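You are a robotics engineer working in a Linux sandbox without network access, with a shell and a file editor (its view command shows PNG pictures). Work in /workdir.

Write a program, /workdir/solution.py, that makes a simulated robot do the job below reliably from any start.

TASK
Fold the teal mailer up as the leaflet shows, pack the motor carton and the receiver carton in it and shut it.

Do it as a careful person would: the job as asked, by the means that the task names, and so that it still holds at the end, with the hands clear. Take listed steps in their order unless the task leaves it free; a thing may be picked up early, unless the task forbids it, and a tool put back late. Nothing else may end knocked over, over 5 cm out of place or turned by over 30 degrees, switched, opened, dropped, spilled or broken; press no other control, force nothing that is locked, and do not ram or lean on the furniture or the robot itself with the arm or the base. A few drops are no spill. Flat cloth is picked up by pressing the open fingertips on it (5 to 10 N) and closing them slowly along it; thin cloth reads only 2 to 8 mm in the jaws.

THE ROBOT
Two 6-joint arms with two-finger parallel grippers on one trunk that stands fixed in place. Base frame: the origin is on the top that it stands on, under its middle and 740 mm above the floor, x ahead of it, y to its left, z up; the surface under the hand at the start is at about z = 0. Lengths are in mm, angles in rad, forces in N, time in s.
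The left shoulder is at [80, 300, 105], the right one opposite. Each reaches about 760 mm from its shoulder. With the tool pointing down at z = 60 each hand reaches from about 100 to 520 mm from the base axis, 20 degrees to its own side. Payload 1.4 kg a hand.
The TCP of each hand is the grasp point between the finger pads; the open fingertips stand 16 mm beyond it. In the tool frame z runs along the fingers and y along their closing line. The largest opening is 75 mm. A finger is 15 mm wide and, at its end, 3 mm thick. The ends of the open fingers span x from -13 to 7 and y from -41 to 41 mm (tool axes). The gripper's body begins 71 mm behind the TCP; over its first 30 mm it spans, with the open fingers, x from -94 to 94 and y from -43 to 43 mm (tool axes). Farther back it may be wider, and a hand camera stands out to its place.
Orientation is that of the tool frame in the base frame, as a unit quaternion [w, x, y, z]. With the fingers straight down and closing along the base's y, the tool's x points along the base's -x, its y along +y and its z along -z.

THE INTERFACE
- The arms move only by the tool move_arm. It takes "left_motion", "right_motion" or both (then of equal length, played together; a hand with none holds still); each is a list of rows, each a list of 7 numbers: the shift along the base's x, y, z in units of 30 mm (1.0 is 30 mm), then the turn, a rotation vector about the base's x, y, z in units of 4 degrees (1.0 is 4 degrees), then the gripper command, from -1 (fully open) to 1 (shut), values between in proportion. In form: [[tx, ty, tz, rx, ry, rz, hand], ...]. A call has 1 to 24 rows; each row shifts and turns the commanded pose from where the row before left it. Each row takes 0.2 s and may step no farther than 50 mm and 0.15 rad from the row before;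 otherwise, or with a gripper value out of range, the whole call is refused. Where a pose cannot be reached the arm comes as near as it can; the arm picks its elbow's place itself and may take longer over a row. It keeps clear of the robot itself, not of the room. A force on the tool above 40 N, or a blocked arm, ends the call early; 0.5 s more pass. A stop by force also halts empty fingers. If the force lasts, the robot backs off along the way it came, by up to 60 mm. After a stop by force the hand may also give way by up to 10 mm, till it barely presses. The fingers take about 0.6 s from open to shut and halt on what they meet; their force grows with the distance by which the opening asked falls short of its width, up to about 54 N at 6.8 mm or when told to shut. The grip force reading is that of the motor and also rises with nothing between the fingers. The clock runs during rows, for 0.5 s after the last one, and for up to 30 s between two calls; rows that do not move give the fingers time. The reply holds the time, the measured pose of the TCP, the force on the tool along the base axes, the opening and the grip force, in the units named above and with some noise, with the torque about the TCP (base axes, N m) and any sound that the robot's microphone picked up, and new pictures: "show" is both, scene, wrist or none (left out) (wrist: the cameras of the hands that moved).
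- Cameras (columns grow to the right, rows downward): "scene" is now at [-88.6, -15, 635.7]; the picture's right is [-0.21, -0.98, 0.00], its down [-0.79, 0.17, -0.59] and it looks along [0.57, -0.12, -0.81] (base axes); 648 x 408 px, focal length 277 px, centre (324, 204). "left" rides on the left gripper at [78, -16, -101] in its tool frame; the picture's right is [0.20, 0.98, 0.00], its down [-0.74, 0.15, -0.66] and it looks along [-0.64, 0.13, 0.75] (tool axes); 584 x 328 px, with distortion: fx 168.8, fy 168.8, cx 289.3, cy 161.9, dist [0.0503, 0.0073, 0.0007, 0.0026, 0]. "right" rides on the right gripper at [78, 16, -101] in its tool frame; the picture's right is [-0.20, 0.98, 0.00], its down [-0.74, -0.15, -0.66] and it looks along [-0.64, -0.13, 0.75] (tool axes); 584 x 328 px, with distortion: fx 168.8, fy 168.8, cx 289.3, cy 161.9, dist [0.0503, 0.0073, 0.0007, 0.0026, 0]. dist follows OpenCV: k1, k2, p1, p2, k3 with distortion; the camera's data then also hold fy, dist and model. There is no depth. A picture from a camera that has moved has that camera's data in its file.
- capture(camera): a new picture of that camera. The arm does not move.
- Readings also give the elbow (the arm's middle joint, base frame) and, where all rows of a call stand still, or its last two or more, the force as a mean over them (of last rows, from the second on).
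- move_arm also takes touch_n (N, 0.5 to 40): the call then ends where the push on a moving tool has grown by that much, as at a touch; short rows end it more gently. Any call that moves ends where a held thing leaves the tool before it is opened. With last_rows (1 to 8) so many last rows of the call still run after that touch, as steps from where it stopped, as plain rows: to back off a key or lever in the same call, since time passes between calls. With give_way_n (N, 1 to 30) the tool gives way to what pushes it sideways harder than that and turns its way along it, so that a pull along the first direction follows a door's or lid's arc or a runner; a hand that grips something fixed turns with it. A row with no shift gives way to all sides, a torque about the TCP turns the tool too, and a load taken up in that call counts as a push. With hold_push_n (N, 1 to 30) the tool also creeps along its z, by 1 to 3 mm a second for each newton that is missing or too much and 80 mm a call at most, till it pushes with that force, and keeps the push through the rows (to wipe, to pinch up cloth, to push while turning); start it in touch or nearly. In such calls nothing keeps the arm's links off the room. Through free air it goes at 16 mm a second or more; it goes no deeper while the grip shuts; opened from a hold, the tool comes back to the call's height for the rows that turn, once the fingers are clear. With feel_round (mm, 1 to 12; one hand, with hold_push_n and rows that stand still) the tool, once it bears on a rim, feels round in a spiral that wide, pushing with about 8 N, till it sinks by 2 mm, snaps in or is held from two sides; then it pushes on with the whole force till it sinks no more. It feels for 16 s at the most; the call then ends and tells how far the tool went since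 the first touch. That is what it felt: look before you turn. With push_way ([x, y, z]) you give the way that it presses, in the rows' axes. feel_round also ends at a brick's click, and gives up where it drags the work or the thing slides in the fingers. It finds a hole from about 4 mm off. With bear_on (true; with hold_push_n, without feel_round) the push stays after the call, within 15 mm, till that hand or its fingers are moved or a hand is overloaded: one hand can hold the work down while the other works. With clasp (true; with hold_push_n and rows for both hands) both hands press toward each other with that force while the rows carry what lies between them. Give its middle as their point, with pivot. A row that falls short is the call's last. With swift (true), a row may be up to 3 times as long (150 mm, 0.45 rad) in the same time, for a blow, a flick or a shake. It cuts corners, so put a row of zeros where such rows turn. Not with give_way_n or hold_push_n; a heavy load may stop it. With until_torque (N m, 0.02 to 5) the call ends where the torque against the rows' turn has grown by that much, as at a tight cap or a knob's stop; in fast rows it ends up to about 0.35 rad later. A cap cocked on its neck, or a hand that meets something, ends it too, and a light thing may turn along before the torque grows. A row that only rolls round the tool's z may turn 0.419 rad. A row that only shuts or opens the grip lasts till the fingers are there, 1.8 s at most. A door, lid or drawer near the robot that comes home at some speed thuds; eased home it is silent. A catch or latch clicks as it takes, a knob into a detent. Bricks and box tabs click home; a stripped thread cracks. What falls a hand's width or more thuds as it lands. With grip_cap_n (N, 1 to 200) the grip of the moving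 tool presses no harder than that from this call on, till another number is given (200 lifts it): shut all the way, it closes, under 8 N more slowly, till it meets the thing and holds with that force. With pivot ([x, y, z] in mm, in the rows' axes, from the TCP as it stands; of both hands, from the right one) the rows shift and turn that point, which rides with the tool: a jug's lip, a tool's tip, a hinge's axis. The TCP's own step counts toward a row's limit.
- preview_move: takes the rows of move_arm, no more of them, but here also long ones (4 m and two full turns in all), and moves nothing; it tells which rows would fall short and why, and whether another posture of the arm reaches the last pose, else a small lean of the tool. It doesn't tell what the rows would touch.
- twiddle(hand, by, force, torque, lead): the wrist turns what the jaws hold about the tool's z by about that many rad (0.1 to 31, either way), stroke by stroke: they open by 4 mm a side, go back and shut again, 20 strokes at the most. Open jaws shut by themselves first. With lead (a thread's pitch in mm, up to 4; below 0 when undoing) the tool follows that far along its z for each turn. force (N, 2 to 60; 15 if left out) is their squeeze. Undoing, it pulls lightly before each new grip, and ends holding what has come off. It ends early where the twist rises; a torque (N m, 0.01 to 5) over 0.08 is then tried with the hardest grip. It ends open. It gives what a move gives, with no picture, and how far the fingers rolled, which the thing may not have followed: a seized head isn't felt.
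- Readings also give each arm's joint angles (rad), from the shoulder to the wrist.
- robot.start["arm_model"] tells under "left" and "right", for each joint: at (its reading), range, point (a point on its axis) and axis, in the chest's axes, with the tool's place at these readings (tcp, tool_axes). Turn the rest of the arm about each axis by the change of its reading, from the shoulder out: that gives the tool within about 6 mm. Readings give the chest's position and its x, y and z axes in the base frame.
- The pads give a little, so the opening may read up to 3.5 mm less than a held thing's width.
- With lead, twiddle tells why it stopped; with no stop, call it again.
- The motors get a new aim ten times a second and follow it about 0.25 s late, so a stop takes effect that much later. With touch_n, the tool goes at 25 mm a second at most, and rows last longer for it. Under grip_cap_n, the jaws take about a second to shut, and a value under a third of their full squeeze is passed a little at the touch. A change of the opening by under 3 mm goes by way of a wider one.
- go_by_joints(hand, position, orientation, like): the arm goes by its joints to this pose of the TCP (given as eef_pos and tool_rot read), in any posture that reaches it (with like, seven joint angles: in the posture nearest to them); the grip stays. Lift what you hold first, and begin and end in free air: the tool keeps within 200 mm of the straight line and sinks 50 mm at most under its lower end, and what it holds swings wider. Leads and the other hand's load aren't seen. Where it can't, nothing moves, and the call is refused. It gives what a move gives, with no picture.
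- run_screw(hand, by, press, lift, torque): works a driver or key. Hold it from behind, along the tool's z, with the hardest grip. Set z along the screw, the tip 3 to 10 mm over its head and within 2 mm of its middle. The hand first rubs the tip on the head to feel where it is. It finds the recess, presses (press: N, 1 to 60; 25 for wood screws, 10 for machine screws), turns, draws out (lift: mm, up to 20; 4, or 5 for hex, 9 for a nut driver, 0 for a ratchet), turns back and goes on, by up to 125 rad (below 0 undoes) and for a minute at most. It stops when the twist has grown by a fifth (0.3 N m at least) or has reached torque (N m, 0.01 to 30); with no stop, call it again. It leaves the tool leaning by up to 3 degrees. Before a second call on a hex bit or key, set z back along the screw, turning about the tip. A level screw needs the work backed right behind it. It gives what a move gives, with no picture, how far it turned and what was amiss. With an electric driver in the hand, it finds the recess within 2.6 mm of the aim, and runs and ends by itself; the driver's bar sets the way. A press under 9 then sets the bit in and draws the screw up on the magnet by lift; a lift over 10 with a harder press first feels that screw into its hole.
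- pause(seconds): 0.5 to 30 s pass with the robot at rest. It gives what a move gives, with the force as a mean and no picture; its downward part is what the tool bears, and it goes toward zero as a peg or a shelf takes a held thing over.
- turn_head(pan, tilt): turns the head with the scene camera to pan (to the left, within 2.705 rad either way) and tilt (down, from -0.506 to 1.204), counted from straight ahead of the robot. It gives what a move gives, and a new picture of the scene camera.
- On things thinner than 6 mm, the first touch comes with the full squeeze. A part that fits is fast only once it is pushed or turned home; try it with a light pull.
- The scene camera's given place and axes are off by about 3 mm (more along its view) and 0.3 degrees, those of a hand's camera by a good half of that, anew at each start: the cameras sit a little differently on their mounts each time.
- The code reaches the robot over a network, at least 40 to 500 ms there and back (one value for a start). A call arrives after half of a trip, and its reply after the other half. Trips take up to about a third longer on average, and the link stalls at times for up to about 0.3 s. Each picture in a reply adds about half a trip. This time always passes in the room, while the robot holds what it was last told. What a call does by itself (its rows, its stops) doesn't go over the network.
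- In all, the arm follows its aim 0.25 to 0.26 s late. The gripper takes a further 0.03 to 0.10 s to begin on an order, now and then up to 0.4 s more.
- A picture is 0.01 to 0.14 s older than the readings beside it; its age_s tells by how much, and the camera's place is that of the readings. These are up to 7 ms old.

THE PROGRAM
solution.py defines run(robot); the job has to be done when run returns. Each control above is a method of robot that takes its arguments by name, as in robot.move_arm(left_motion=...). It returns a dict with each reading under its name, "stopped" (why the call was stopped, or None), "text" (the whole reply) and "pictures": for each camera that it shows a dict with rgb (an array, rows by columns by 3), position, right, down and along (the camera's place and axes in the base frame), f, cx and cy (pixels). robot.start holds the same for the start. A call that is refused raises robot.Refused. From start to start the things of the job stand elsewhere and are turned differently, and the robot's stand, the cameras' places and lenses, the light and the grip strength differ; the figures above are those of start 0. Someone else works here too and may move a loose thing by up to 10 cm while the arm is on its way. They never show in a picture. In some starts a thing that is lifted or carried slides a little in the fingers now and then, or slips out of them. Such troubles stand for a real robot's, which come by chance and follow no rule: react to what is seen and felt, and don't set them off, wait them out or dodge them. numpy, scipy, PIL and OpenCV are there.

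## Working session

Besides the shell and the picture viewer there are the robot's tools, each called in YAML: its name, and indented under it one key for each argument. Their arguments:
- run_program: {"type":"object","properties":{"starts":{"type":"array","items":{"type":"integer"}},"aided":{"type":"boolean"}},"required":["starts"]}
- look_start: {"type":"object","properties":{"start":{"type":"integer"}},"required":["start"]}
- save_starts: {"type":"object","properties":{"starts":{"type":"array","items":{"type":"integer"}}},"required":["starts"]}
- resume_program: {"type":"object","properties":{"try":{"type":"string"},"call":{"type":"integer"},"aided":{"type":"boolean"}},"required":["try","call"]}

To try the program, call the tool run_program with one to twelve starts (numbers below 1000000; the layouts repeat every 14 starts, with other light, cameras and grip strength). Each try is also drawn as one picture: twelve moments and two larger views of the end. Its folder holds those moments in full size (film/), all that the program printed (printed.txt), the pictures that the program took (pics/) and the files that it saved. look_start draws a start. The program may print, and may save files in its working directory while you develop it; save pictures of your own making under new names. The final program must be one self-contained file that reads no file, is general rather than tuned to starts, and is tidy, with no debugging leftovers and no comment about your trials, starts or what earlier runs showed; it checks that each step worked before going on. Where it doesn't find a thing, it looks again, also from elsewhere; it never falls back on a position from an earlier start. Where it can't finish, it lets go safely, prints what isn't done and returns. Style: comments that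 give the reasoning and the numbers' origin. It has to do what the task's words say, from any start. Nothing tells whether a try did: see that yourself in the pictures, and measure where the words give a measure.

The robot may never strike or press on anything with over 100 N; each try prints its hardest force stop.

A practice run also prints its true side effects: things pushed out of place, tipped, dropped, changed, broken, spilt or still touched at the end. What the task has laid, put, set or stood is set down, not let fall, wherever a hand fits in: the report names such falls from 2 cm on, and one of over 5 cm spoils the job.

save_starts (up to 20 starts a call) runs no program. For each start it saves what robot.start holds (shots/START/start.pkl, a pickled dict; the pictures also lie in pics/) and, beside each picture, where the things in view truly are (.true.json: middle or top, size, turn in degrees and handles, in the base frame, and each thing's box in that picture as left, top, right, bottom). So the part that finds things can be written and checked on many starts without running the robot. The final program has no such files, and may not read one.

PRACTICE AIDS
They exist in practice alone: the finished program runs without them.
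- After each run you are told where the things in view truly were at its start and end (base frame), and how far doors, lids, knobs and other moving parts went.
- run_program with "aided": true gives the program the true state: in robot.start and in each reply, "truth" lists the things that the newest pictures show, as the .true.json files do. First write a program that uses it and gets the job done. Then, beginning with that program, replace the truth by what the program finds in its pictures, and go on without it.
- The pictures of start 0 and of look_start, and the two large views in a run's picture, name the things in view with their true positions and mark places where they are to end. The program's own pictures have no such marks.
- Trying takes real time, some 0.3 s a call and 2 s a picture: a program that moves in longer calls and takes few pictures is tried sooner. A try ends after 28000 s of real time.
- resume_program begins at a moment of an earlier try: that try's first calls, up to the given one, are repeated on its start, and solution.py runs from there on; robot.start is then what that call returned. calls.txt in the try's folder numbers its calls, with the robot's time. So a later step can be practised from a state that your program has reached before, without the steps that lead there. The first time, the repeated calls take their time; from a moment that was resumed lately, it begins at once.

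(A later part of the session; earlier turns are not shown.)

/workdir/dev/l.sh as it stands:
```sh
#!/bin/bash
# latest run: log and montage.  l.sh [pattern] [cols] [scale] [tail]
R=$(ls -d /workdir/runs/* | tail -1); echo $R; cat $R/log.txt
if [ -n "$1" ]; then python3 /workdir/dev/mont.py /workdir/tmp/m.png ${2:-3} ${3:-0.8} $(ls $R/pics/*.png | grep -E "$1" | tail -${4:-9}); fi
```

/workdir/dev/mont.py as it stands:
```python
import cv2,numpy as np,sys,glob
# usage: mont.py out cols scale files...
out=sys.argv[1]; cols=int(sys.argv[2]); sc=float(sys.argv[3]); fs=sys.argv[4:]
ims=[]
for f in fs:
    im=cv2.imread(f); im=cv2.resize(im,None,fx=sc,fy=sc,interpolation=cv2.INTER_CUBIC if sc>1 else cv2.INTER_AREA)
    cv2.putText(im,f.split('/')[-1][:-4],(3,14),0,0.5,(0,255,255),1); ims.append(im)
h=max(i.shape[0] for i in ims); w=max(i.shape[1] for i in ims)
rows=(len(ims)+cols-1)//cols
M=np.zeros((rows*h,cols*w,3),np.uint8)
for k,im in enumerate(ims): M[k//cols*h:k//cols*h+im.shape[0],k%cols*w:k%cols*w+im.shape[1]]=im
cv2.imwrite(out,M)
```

```bash
cd /workdir/dev; ./l.sh scene 3 0.66 12 | cut -c1-220 | grep -v 'tilt 0  $'
```

```text
/workdir/runs/052_start6
     [255.  21.  15.] tilt 0 back=83 Lbe=89 Lin=99 Lout=90 Ltop=80 Rfe=89 Rin=99 Rout=90 Rtop=80 
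#154 t381.5 r [-53.5  46.   34.8] err [-3.  -2.  -1.6] F [0.3 0.4 0.9] w 36.0
     [255.  21.  15.] tilt 0 front=88 Rbe=89 Rwing=3 
#155 t383.3 r [-50.8  46.1  34.1] err [-2.3 -2.4 -2.3] F [0.1 0.6 1.4] w 2.4
#156 t385.7 r [-49.8  47.   33.6] err [-2.9  2.4 -2.8] F [ 0.1  0.  -0.5] w 2.4
     [236. -54.   8.] tilt 1  
#158 t388.8 r [-47.7  45.5  98.2] err [-0.7  0.9  1.8] F [ 0.5 -0.5 -1.7] w 36.4
#159 t392.1 l [ 15.5 270.3 109.2] err [-1.1  1.  -0.8] F [-0.1 -0.4 -0.7] w 0.0
#159 t392.1 r [-49.8 195.4 110. ] err [-1.  -0.7  0. ] F [0.5 0.5 1. ] w 0.0
#160 t396.1 l [ 60.1  62.6 101.5] err [-1.3 -0.4 -2.2] F [0.  1.3 0.5] w 55.1
#161 t398.1 l [ 64.4  62.2 101. ] err [-1.3 -0.2 -2.7] F [0.1 1.4 0.7] w 2.4
#162 t399.8 l [ 51.   63.5 106.2] err [-2.  -1.2  2.1] F [ 0.8 -0.9 -0.7] w 2.4
     [234. -56.   8.] tilt 3 lid=8 
#163 t404.2 r [ 98.3   7.2 205.7] err [-1.4 -1.3 -0.3] F [0.1 0.4 0.7] w 60.2
     [233. -56.   8.] tilt 2 back=85 
#164 t408.0 r [ 69.6   0.1 152.3] err [22.4 -8.4 13. ] F [-2.  -0.4 -4.9] w 52.4
     [216. -51.  -1.] tilt 0 back=91 Lwing=6 tuck=24 
#166 t411.8 r [ 71.8   5.3 112.1] err [ 6.9 -1.4  1.9] F [-0.7 -0.1 -1. ] w 10.5
     [218. -52.   1.] tilt 0 lid=5 tuck=11 
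#168 t417.2 r [ 48.3 136.9 178.2] err [ 0.5 -0.8 -1.3] F [-0.1  1.   3. ] w 71.7
     [224. -55.   4.] tilt 0 Lwing=3 tuck=10 
#169 t420.9 l [ 60.2 140.5 133.3] err [ 0.7 -0.4 -0. ] F [-0.   0.7  0.7] w 55.1
     [242. -51.   2.] tilt 0 Lwing=1 lid=-0 
#170 t424.3 l [-19.2 266.6 111.2] err [-1.5 -0.2  1.2] F [ 0.3 -0.2 -0.3] w 0.0
#170 t424.3 r [-34.4 201.4 109.4] err [-0.3 -1.5 -0.6] F [0.6 1.1 2.6] w 0.0
#171 t428.0 l [-50.9  48.3  37.2] err [-0.3  0.3  0.7] F [ 0.3 -0.4 -0.6] w 36.0
#172 t429.8 l [-48.3  48.3  36.4] err [-0.6  0.5 -0.1] F [ 0.2 -0.3 -0.3] w 2.4
#173 t432.4 l [-45.5  50.8  35.1] err [-0.2  1.  -1.4] F [-0.4  0.1 -9. ] w 2.4
#175 t436.9 r [100.  110.4 103.2] err [-3.1 -1.  -0.6] F [0.2 1.8 1.3] w 59.2
#176 t441.1 r [ 34.2  63.3 107.3] err [ 0.6 -1.8  0.8] F [-0.2 -0.2  0.8] w 51.3
     [240. -11. -13.] tilt 2 front=91 lid=2 Rwing=109 
#177 t444.2 r [ 42.8  34.9 104.5] err [-1.3  0.8 -2. ] F [ 0.2 -1.1 -0. ] w 13.6
     [241. -10. -12.] tilt 0 front=89 lid=-2 Rwing=166 
#179 t448.2 r [ 39.2 148.2 105.5] err [-2.   0.8 -1. ] F [0.5 0.6 1.4] w 72.1
     [240. -10. -12.] tilt 0 Rwing=91 
#180 t451.4 r [ 30.9 243.8 111.3] err [ 0.2 -0.6  1.3] F [ 0.1 -0.1 -0.8] w 0.0
#181 t454.2 l [-44.9  49.4  95.4] err [-0.8  0.4 -1.1] F [0.  0.1 0.8] w 35.4
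#182 t457.6 l [-73.  215.4 110.7] err [-1.8  0.5  0.7] F [ 0.4 -0.1  0.4] w 0.0
#182 t457.6 r [ 27.2 244.2 111.4] err [ 0.7 -0.7  1.4] F [ 0.1 -0.1 -0.8] w 0.0
#183 t461.0 r [-58.5  52.2  35.1] err [-2.4  0.2 -1.4] F [0.3 0.1 0.9] w 36.0
#184 t462.8 r [-49.8  52.8  34.3] err [-2.2  0.2 -2.2] F [0.2 0.3 1.5] w 2.4
#185 t465.7 r [-50.7  55.2  32.6] err [-2.2  3.2 -3.9] F [-0.2  0.2 -7.4] w 2.4
#187 t470.2 l [104.3 113.3 101.9] err [-0.2  1.  -1.8] F [ 0.3 -1.  -0.2] w 59.8
#188 t474.5 l [ 34.8  64.2 108.2] err [ 0.3 -0.9  1.7] F [ 0.2 -3.7 -1.6] w 52.0
     [242. -56.   7.] tilt 0 Lwing=99 lid=-0 
#189 t477.5 l [ 45.9  34.4 104.9] err [-0.5  2.2 -1.6] F [ 0.1 -2.5 -1.1] w 13.3
     [242. -56.   7.] tilt 0 Lwing=163 
#191 t481.6 l [ 42.8 146.9 106.7] err [-1.9  0.3  0.2] F [0.3 0.6 1.1] w 72.1
     [242. -57.   7.] tilt 0 Lwing=89 
#192 t484.8 l [  4.3 273.9 109.8] err [-2.   0.6 -0.2] F [ 0.2 -0.2 -0.1] w 0.0
#193 t487.6 r [-45.6  50.5  97.6] err [1.6 0.1 1.1] F [-0.2 -0.3 -0.3] w 36.4
#194 t490.9 l [  4.8 274.  110.3] err [-1.5  0.7  0.3] F [-0.1 -0.5 -1.2] w 0.0
#194 t490.9 r [-51.9 190.1 111. ] err [-1.  -3.1  1. ] F [0.8 1.6 2.7] w 0.0
#195 t493.9 l [-5.6 82.  70.6] err [-0.6  1.  -1.4] F [ 0.  -0.  -0.2] w 0.0
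#196 t496.3 l [-5.7 85.7 59.5] err [-0.7  4.7 -4.5] F [ -0.6   0.7 -12.7] w 0.0
#197 t500.9 r [ 23.5  13.  137.5] err [ 2.6 -1.9 13. ] F [ 0.7 -1.2 -6.4] w 75.1
     [243. -57.   7.] tilt 0 lid=-2 tuck=12 
#198 t503.4 r [ -9.8  12.3 129.9] err [15.7 -2.6 17.7] F [ -2.7  -2.5 -10.8] w 75.1
     [243. -57.   7.] tilt 0 lid=15 tuck=4 
#200 t506.4 r [  3.6  12.9 118.8] err [ 1.2 -0.7  6.5] F [-1.8 -0.7 -5. ] w 38.4
     [236. -59.   3.] tilt 0 lid=24 
     [236. -59.   2.] tilt 0 tuck=-1 
#202 t510.0 r [ -6.8  10.1 107.6] err [ 6.5 -5.  18.6] F [ -0.6  -2.2 -12.4] w 33.7
     [235. -59.   2.] tilt 0 lid=40 tuck=-24 
#204 t515.2 r [-18.9  12.5  78. ] err [14.5 -4.3 13.1] F [ -0.8  -2.3 -17.2] w 59.8
     [235. -59.   2.] tilt 0 lid=62 tuck=-40 
#206 t518.9 r [-24.1  18.5 120.1] err [4.4 2.  5.1] F [-0.8 -1.4 -3.3] w 59.5
     [231. -61.  -1.] tilt 0 lid=37 tuck=-20 
#208 t521.1 r [-28.1  19.6 175.2] err [0.4 3.1 0.2] F [-0.4 -0.7 -0.3] w 59.5
     [231. -61.  -1.] tilt 0 lid=34 
#209 t523.5 l [ -5.5  82.9 111.4] err [-0.2 -0.8  1.4] F [ 0.1  0.  -0.3] w 0.0
#210 t526.8 l [-409.5  232.3  110. ] err [ 1.5 -1.8  0. ] F [-0.7  1.7  3.5] w 0.0
#210 t526.8 r [-31.2  22.4 116.8] err [ -5.2 -13.1   6.8] F [ 1.3  2.5 -1.5] w 2.0
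     [ 259. -256.  -55.] tilt 2 lid=75 tuck=-98 
     [ 259. -256.  -55.] tilt 2  
```

```bash
cd /workdir/dev; cat ../src/a_core.py; cat devkit.py
```

```text
import re

import cv2
import numpy as np
from scipy.ndimage import map_coordinates
from scipy.optimize import least_squares
from scipy.spatial.transform import Rotation

HANDS = ("left", "right")
OTHER = {"left": "right", "right": "left"}
SIGN = {"left": 1, "right": -1}
UP = np.array([0.0, 0.0, 1.0])


class GiveUp(Exception):
    """A step could not be completed."""


class Setback(GiveUp):
    """One attempt at a step went wrong."""


# --------------------------------------------------------------------------- geometry

def unit(v):
    v = np.asarray(v, float)
    return v / np.linalg.norm(v)


def turn(v):
    """Rotation matrix of a rotation vector (rad)."""
    x, y, z = v
    a = np.sqrt(x * x + y * y + z * z)
    K = np.array([[0, -z, y], [z, 0, -x], [-y, x, 0]], float)
    if a < 1e-9:
        return np.eye(3) + K
    return np.eye(3) + np.sin(a) / a * K + (1 - np.cos(a)) / a ** 2 * K @ K


def turn_deg(axis, angle):
    return turn(np.asarray(axis, float) * np.radians(angle))


def turn_between(A, B):
    """Rotation vector that takes the axes A to the axes B."""
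    return Rotation.from_matrix(B @ A.T).as_rotvec()


def shift_between(a, b):
    """Shift and turn from one pose (place, axes) to another."""
    return np.r_[b[0] - a[0], turn_between(a[1], b[1])]


def orthonormal(M):
    U, _, V = np.linalg.svd(M)
    return U @ V


def sind(a):
    return np.sin(np.radians(a))


def cosd(a):
    return np.cos(np.radians(a))


def wrap(a):
    return (a + 180) % 360 - 180


def attitude(cam, roll=0, pitch=0):
    """Tool axes for a hand that points down.

    cam is the bearing of the hand's camera side (the tool's x, the straight side of the fingers).
    pitch leans the hand's top toward that side; roll then leans it toward the bearing cam - 90.
    The closing line stays in the upright plane square to cam.
    """
    down = np.diag([1.0, -1.0, -1.0])
    return turn_deg(UP, cam) @ turn_deg([1, 0, 0], roll) @ turn_deg([0, 1, 0], pitch) @ down


class Way:
    """A way point: the place midway between the fingertips, the tool's axes, the opening, and the
    force that the tips are to press with. What is None stays as it was."""

    def __init__(self, tip=None, R=None, width=None, force=None):
        self.tip = None if tip is None else np.asarray(tip, float)
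        self.R = R
        self.width = width
        self.force = None if force is None else np.asarray(force, float)

    def after(self, last):
        pick = lambda a, b: b if a is None else a
        return Way(pick(self.tip, last.tip), pick(self.R, last.R),
                   pick(self.width, last.width), pick(self.force, last.force))


# --------------------------------------------------------------------------- arms

TIP = 16.0                      # fingertips beyond the TCP
OPEN = 75.0
JOINTS = [0, 1, 3, 4, 5, 6]     # the third of the seven readings is a dummy
# Joint stiffness (N m/rad) and the lag that friction causes (rad), both from the difference
# between commanded and measured joint angles under known loads and in free motion.
STIFFNESS = np.array([80.0, 80.0, 80.0, 10.0, 10.0, 10.0])
FRICTION_LAG = np.radians([0.25, 0.6, 0.65, 0.65, 0.5, 0.3])


class Arm:
    """One arm's kinematics. The true joint angles are the readings plus `offset`."""

    def __init__(self, model, chest):
        self.at = np.array(model["at"])[JOINTS]
        self.limits = np.array(model["range"])[JOINTS]
        self.points = np.array(model["point"])[JOINTS] + chest
        self.axes = np.array([unit(a) for a in np.array(model["axis"])[JOINTS]])
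        self.tcp = np.array(model["tcp"]) + chest
        self.R = orthonormal(np.array(model["tool_axes"]).T)
        self.offset = np.zeros(6)

    def chain(self, q):
        """TCP, tool axes, and each joint's point and axis at the joint angles q."""
        R, t = np.eye(3), np.zeros(3)
        points, axes = np.empty((6, 3)), np.empty((6, 3))
        for i in range(6):
            points[i], axes[i] = R @ self.points[i] + t, R @ self.axes[i]
            R = R @ turn(self.axes[i] * (q[i] - self.at[i]))
            t = points[i] - R @ self.points[i]
        return R @ self.tcp + t, R @ self.R, points, axes

    def pose(self, q):
        return self.chain(q)[:2]

    def solve(self, p, R, q, margin=None):
        """Joint angles for a TCP pose, starting from q, and the error left (mm; 150 mm a rad).
        With a margin the readings stay that far within their limits."""
        q = np.array(q, float)
        for _ in range(50):
            now, R_now, points, axes = self.chain(q)
            error = np.r_[p - now, 150 * turn_between(R_now, R)]
            if np.abs(error).max() < 0.02:
                break
            J = np.vstack([np.cross(axes, now - points).T, 150 * axes.T])
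            step = np.linalg.solve(J.T @ J + 25 * np.eye(6), J.T @ error)
            q = q + step * min(1, 0.4 / np.abs(step).max())
            if margin is not None:
                q = np.clip(q, self.limits[:, 0] + self.offset + margin, self.limits[:, 1] + self.offset - margin)
        return q, np.linalg.norm(error)

    def levers(self, q):
        """Joint torque (N m) for each newton at the fingertips: 6 x 3."""
        p, R, points, axes = self.chain(q)
        return np.cross(axes, p + TIP * R[:, 2] - points) / 1000


class Hands:
    """Moves the fingertips along way points in true coordinates.

    The joints are soft, so each row's command is the wanted posture plus what friction and the
    wanted contact force will take away from it.
    """

    def __init__(self, robot):
        self.robot = robot
        self.reading = dict(robot.start)
        chest = np.array(self.reading["chest position"])
        self.arm = {h: Arm(robot.start["arm_model"][h], chest) for h in HANDS}
        self.command = {h: self.read_pose(h) for h in HANDS}
        self.heading = {h: np.zeros(6) for h in HANDS}      # each joint's last direction, -1 to 1
        self.goal = {h: Way(self.tip(h), self.pose(h)[1], OPEN, np.zeros(3)) for h in HANDS}

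    def joints(self, h):
        return np.array(self.reading[h + "_joint angles"])[JOINTS]

    def read_pose(self, h):
        w, x, y, z = self.reading[h + "_tool_rot"]
        return np.array(self.reading[h + "_eef_pos"]), Rotation.from_quat([x, y, z, w]).as_matrix()

    def fine_joints(self, h):
        """The pose reading has more digits than the joint readings."""
        return self.arm[h].solve(*self.read_pose(h), self.joints(h))[0]

    def pose(self, h):
        return self.arm[h].pose(self.fine_joints(h) + self.arm[h].offset)

    def tip(self, h):
        p, R = self.pose(h)
        return p + TIP * R[:, 2]

    def width(self, h):
        return self.reading[h + "_width"]

    def force(self, h):
        """The force that the fingertips exert, from how far the joints lag behind their command."""
        arm, q = self.arm[h], self.fine_joints(h)
        lag = arm.solve(*self.command[h], q)[0] - q - self.heading[h] * FRICTION_LAG
        doubt = STIFFNESS * FRICTION_LAG
        return np.linalg.lstsq(arm.levers(q) / doubt[:, None], STIFFNESS * lag / doubt, rcond=None)[0]

    def take(self, reply):
        self.reading.update(reply)
        return reply

    def plan(self, h, ways, step):
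        """Cuts the way into rows. Each is (commanded pose, goal, joint headings)."""
        arm, last, heading = self.arm[h], self.goal[h], self.heading[h]
        q = arm.solve(last.tip - TIP * last.R[:, 2], last.R, self.joints(h) + arm.offset, 0.02)[0]
        rows = []
        for way in ways:
            way = way.after(last)
            spin = turn_between(last.R, way.R)
            count = int(np.ceil(max(1e-6, np.linalg.norm(way.tip - last.tip) / step,
                                    np.linalg.norm(spin) / min(0.115, 0.012 * step),
                                    np.linalg.norm(way.force - last.force) / 4)))
            for k in np.arange(1, count + 1) / count:
                goal = Way(last.tip + k * (way.tip - last.tip), turn(k * spin) @ last.R, way.width,
                           last.force + k * (way.force - last.force))
                before = q
                q, miss = arm.solve(goal.tip - TIP * goal.R[:, 2], goal.R, q, 0.02)
                if miss > 1:
                    self.out_of_reach(h, goal, miss, q)
                heading = np.clip(heading + (q - before) / np.radians(0.05), -1, 1)
                aim = q - arm.offset + heading * FRICTION_LAG + arm.levers(q) @ goal.force / STIFFNESS
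                aim = np.clip(aim, arm.limits[:, 0] + 0.003, arm.limits[:, 1] - 0.003)
                rows.append((arm.pose(aim), goal, heading))
            last = way
        return rows

    def out_of_reach(self, h, goal, miss, q):
        pass

    def go(self, moves, step=35, rest=0, **options):
        """moves maps each hand to a way point or a list of them; step is mm a row (0.2 s)."""
        plans = {h: self.plan(h, w if isinstance(w, list) else [w], step) for h, w in moves.items()}
        rows = [{h: plan[min(i, len(plan) - 1)] for h, plan in plans.items()}
                for i in range(max(map(len, plans.values())) + rest)]
        while rows:
            rows = self.split(rows)
            rows = rows[self.send(rows[:24], options):]

    def split(self, rows):
        """The interface allows 50 mm and 0.15 rad a row; longer ones are cut up."""
        short, last = [], dict(self.command)
        for row in rows:
            steps = {h: shift_between(last[h], row[h][0]) for h in row}
            parts = int(np.ceil(max(max(np.linalg.norm(s[:3]) / 49, np.linalg.norm(s[3:]) / 0.147, 1e-6)
                                    for s in steps.values())))
            for k in np.arange(1, parts + 1) / parts:
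                short.append({h: ((last[h][0] + k * s[:3], turn(k * s[3:]) @ last[h][1]), *row[h][1:])
                              for h, s in steps.items()})
            last.update({h: row[h][0] for h in row})
        return short

    def send(self, rows, options):
        """Plays the rows in one call and tells how many of them ran."""
        motion = {}
        for h in rows[0]:
            poses = [self.command[h]] + [row[h][0] for row in rows]
            steps = [shift_between(a, b) for a, b in zip(poses, poses[1:])]
            motion[h + "_motion"] = [[*map(float, s[:3] / 30), *map(float, np.degrees(s[3:]) / 4),
                                      float(1 - 2 * row[h][1].width / OPEN)] for s, row in zip(steps, rows)]
        reply = self.take(self.robot.move_arm(**motion, **options))
        stopped = re.search(r"stopped in row (\d+)", reply["text"])
        done = int(stopped.group(1)) if stopped else len(rows)
        for h in rows[0]:
            self.command[h], self.goal[h], self.heading[h] = rows[done - 1][h]
        if stopped or any("out of reach" in key for key in reply):
            # A stop sets the commanded poses of both hands to the measured ones.
            self.command = {h: self.read_pose(h) for h in HANDS}
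            # Card between open fingers counts as held, and losing touch with it as a slip.
            if "left the tool" in reply["text"]:
                return done - 1
            for h in HANDS:
                self.heading[h] = np.zeros(6)
                self.goal[h] = Way(self.tip(h), self.pose(h)[1], self.goal[h].width, np.zeros(3))
            raise Setback(reply["stopped"] or "a pose was out of reach")
        return done


class Frame:
    """The mailer's frame as one hand sees it: origin under the middle of the base, u toward the
    lid, v toward that hand's own side, z up. Both hands can so share one description of a move."""

    def __init__(self, place, hand):
        self.origin = np.array([place[0], place[1], 0.0])
        self.yaw, self.sign = place[2], SIGN[hand]
        self.axes = turn_deg(UP, self.yaw) @ np.diag([1.0, self.sign, 1.0])

    def point(self, p):
        return self.origin + self.axes @ np.asarray(p, float)

    def local(self, p):
        return self.axes.T @ (p - self.origin)

    def way(self, p, pose, width, force=(0, 0, 0), finger=None):
        """pose is (cam, roll, pitch) or the tool's axes. With finger, p is the tip of the finger
        that lies toward that direction."""
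        R = attitude(*pose) if len(np.shape(pose)) == 1 else pose
        R = self.axes @ R @ np.diag([1.0, self.sign, 1.0])
        tip = self.point(p)
        if finger is not None:
            tip = tip - np.sign(R[:, 1] @ self.axes @ finger) * width / 2 * R[:, 1]
        return Way(tip, R, width, self.axes @ np.asarray(force, float))
import pickle, time, os
np.set_printoptions(precision=1,suppress=True,linewidth=200)
DQ6={'left':[0.9,-0.3,0.6,-1.9,1.2,4.2],'right':[0.1,-0.1,0.1,0,0.1,-0.55]}
LOG=[None]; VERB=[2]
def log(*a):
    if LOG[0] is None: LOG[0]=open('log.txt','w')
    print(*a,file=LOG[0],flush=True)
def short(n):
    n=n[12:]
    for a,b in(('left ','L'),('right ','R'),('inner wall','in'),('outer wall','out'),('wall top','top'),('front ear','fe'),('back ear','be'),('lid wing','wing'),('tuck flap','tuck'),(' wall',''),(' ','')): n=n.replace(a,b)
    return n
class DevHands(Hands):
    def __init__(s,robot,dq=None,resume=None):
        s.sim=type(robot).__name__=='Sim'; s.n=0; s.truth={}; s.hist=[]; s.place=np.zeros(3); s.extra={}
        if resume:
            am,hist=pickle.load(open(f'/workdir/runs/{resume[0]}/hist.pkl','rb')); robot.start['arm_model']=am
            s.hist=[e for e in hist if e['n']<=resume[1]]; e=s.hist[-1]
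            for k,v in e['r'].items(): robot.start.setdefault(k,v)
        Hands.__init__(s,robot); s.am=robot.start['arm_model']
        if dq:
            for h in HANDS: s.arm[h].offset=np.radians(dq[h]); s.goal[h]=Way(s.tip(h),s.pose(h)[1],OPEN,np.zeros(3))
        if resume:
            s.n=e['n']; s.command=dict(e['command']); s.heading=dict(e['heading']); s.goal={h:Way(*g) for h,g in e['goal'].items()}; s.truth=dict(e['truth']); s.extra=e.get('extra',{})
            for h in HANDS: s.arm[h].offset=e['offset'][h]
        s.note(robot.start)
    def note(s,r):
        for t in r.get('truth',[]): s.truth[t['name']]=dict(t,n=s.n)
        if s.sim: s.place=s.robot.place()[0]
        elif 'teal mailer' in s.truth: m=s.truth['teal mailer']; s.place=np.array([*m['centre'][:2],wrap(m['yaw']+90)])
    def take(s,r):
        s.n+=1; s.note(r); Hands.take(s,r); s.last=r
        if r.get('pictures'): pickle.dump(dict(r=r,truth=s.truth,n=s.n),open(f'look{s.n:03d}.pkl','wb'))
        if not s.sim:
            ex=[l for l in r['text'].split('\n') if l and not any(k in l.split(':')[0] for k in('left_','right_','chest','head pan','allow a turn','pictures','taken','truth','so far')) and not l.startswith('t:')]
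            if ex: log('  TEXT',ex)
        return r
    def keep(s):
        if s.sim: return
        if s.hist and s.hist[-1]['n']==s.n: s.hist.pop()
        s.hist.append(dict(n=s.n,command=dict(s.command),heading=dict(s.heading),goal={h:(g.tip,g.R,g.width,g.force) for h,g in s.goal.items()},truth=dict(s.truth),offset={h:s.arm[h].offset.copy() for h in HANDS},extra=pickle.loads(pickle.dumps(s.extra)),r={k:v for k,v in s.reading.items() if k not in('pictures','arm_model')}))
        pickle.dump((s.am,s.hist),open('hist.pkl','wb'))
    def out_of_reach(s,h,goal,miss,q):
        if getattr(s,'un',None)!=(s.n,h): log('  UNREACH',h,goal.tip,round(miss,1),np.round(q,2).tolist())
        s.un=(s.n,h)
        if miss>12: raise GiveUp('unreachable')
    def send(s,rows,options):
        for h in rows[0]:
            a=s.arm[h]; q=s.joints(h); ey=0; j3=0
            for r in rows:
                g=r[h][1]; q=a.solve(g.tip-TIP*g.R[:,2],g.R,q)[0]; ey=max(ey,a.chain(q)[2][2][1]); j3=max(j3,q[2])
            if ey>345 or j3>2.88: log('  ELBOW',h,round(ey),round(j3,2))
            if ey>358 and not s.sim: raise GiveUp('elbow')
        try: return Hands.send(s,rows,options)
        finally: s.keep()
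    def go(s,moves,step=35,rest=0,**o):
        ok=Hands.go(s,moves,step,rest,**o)
        if VERB[0]>1:
          for h in moves:
            f=Frame(s.place,h); t=s.tip(h)
            log(f"#{s.n} t{s.reading['t']:.1f}",h[0],f.local(t),'err',f.axes.T@(t-s.goal[h].tip),'F',f.axes.T@s.force(h),'w',s.width(h))
        if VERB[0]>1: s.report()
        return ok
    def angles(s):
        if s.sim: return s.robot.angles()
        return {short(n):t['now'] for n,t in sorted(s.truth.items()) if 'now' in t and n.startswith('teal') and t['n']==s.n}
    def report(s):
        tilt=s.robot.place()[1] if s.sim else s.truth['teal mailer']['tilt']
        x=''
        if s.sim: x='| '+' '.join(f'{k}:{v:.0f}' for k,v in s.robot.touch.items()); s.robot.touch={}
        A=s.angles(); old=s.__dict__.setdefault('old',{}); A={n:a for n,a in A.items() if abs(a-old.get(n,0))>1.5}; old.update(A); t=f"{s.place} tilt {tilt:.0f} "+' '.join(f'{n}={a:.0f}' for n,a in A.items())
        if t!=getattr(s,'said',0) or len(x)>2: log('    ',t,x)
        s.said=t
    def look(s,c='scene'):
        if not s.sim: s.take(s.robot.capture(camera=c)); s.keep(); s.report()
    def head(s,pan,tilt): s.take(s.robot.turn_head(pan=pan,tilt=tilt)); s.keep()
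```

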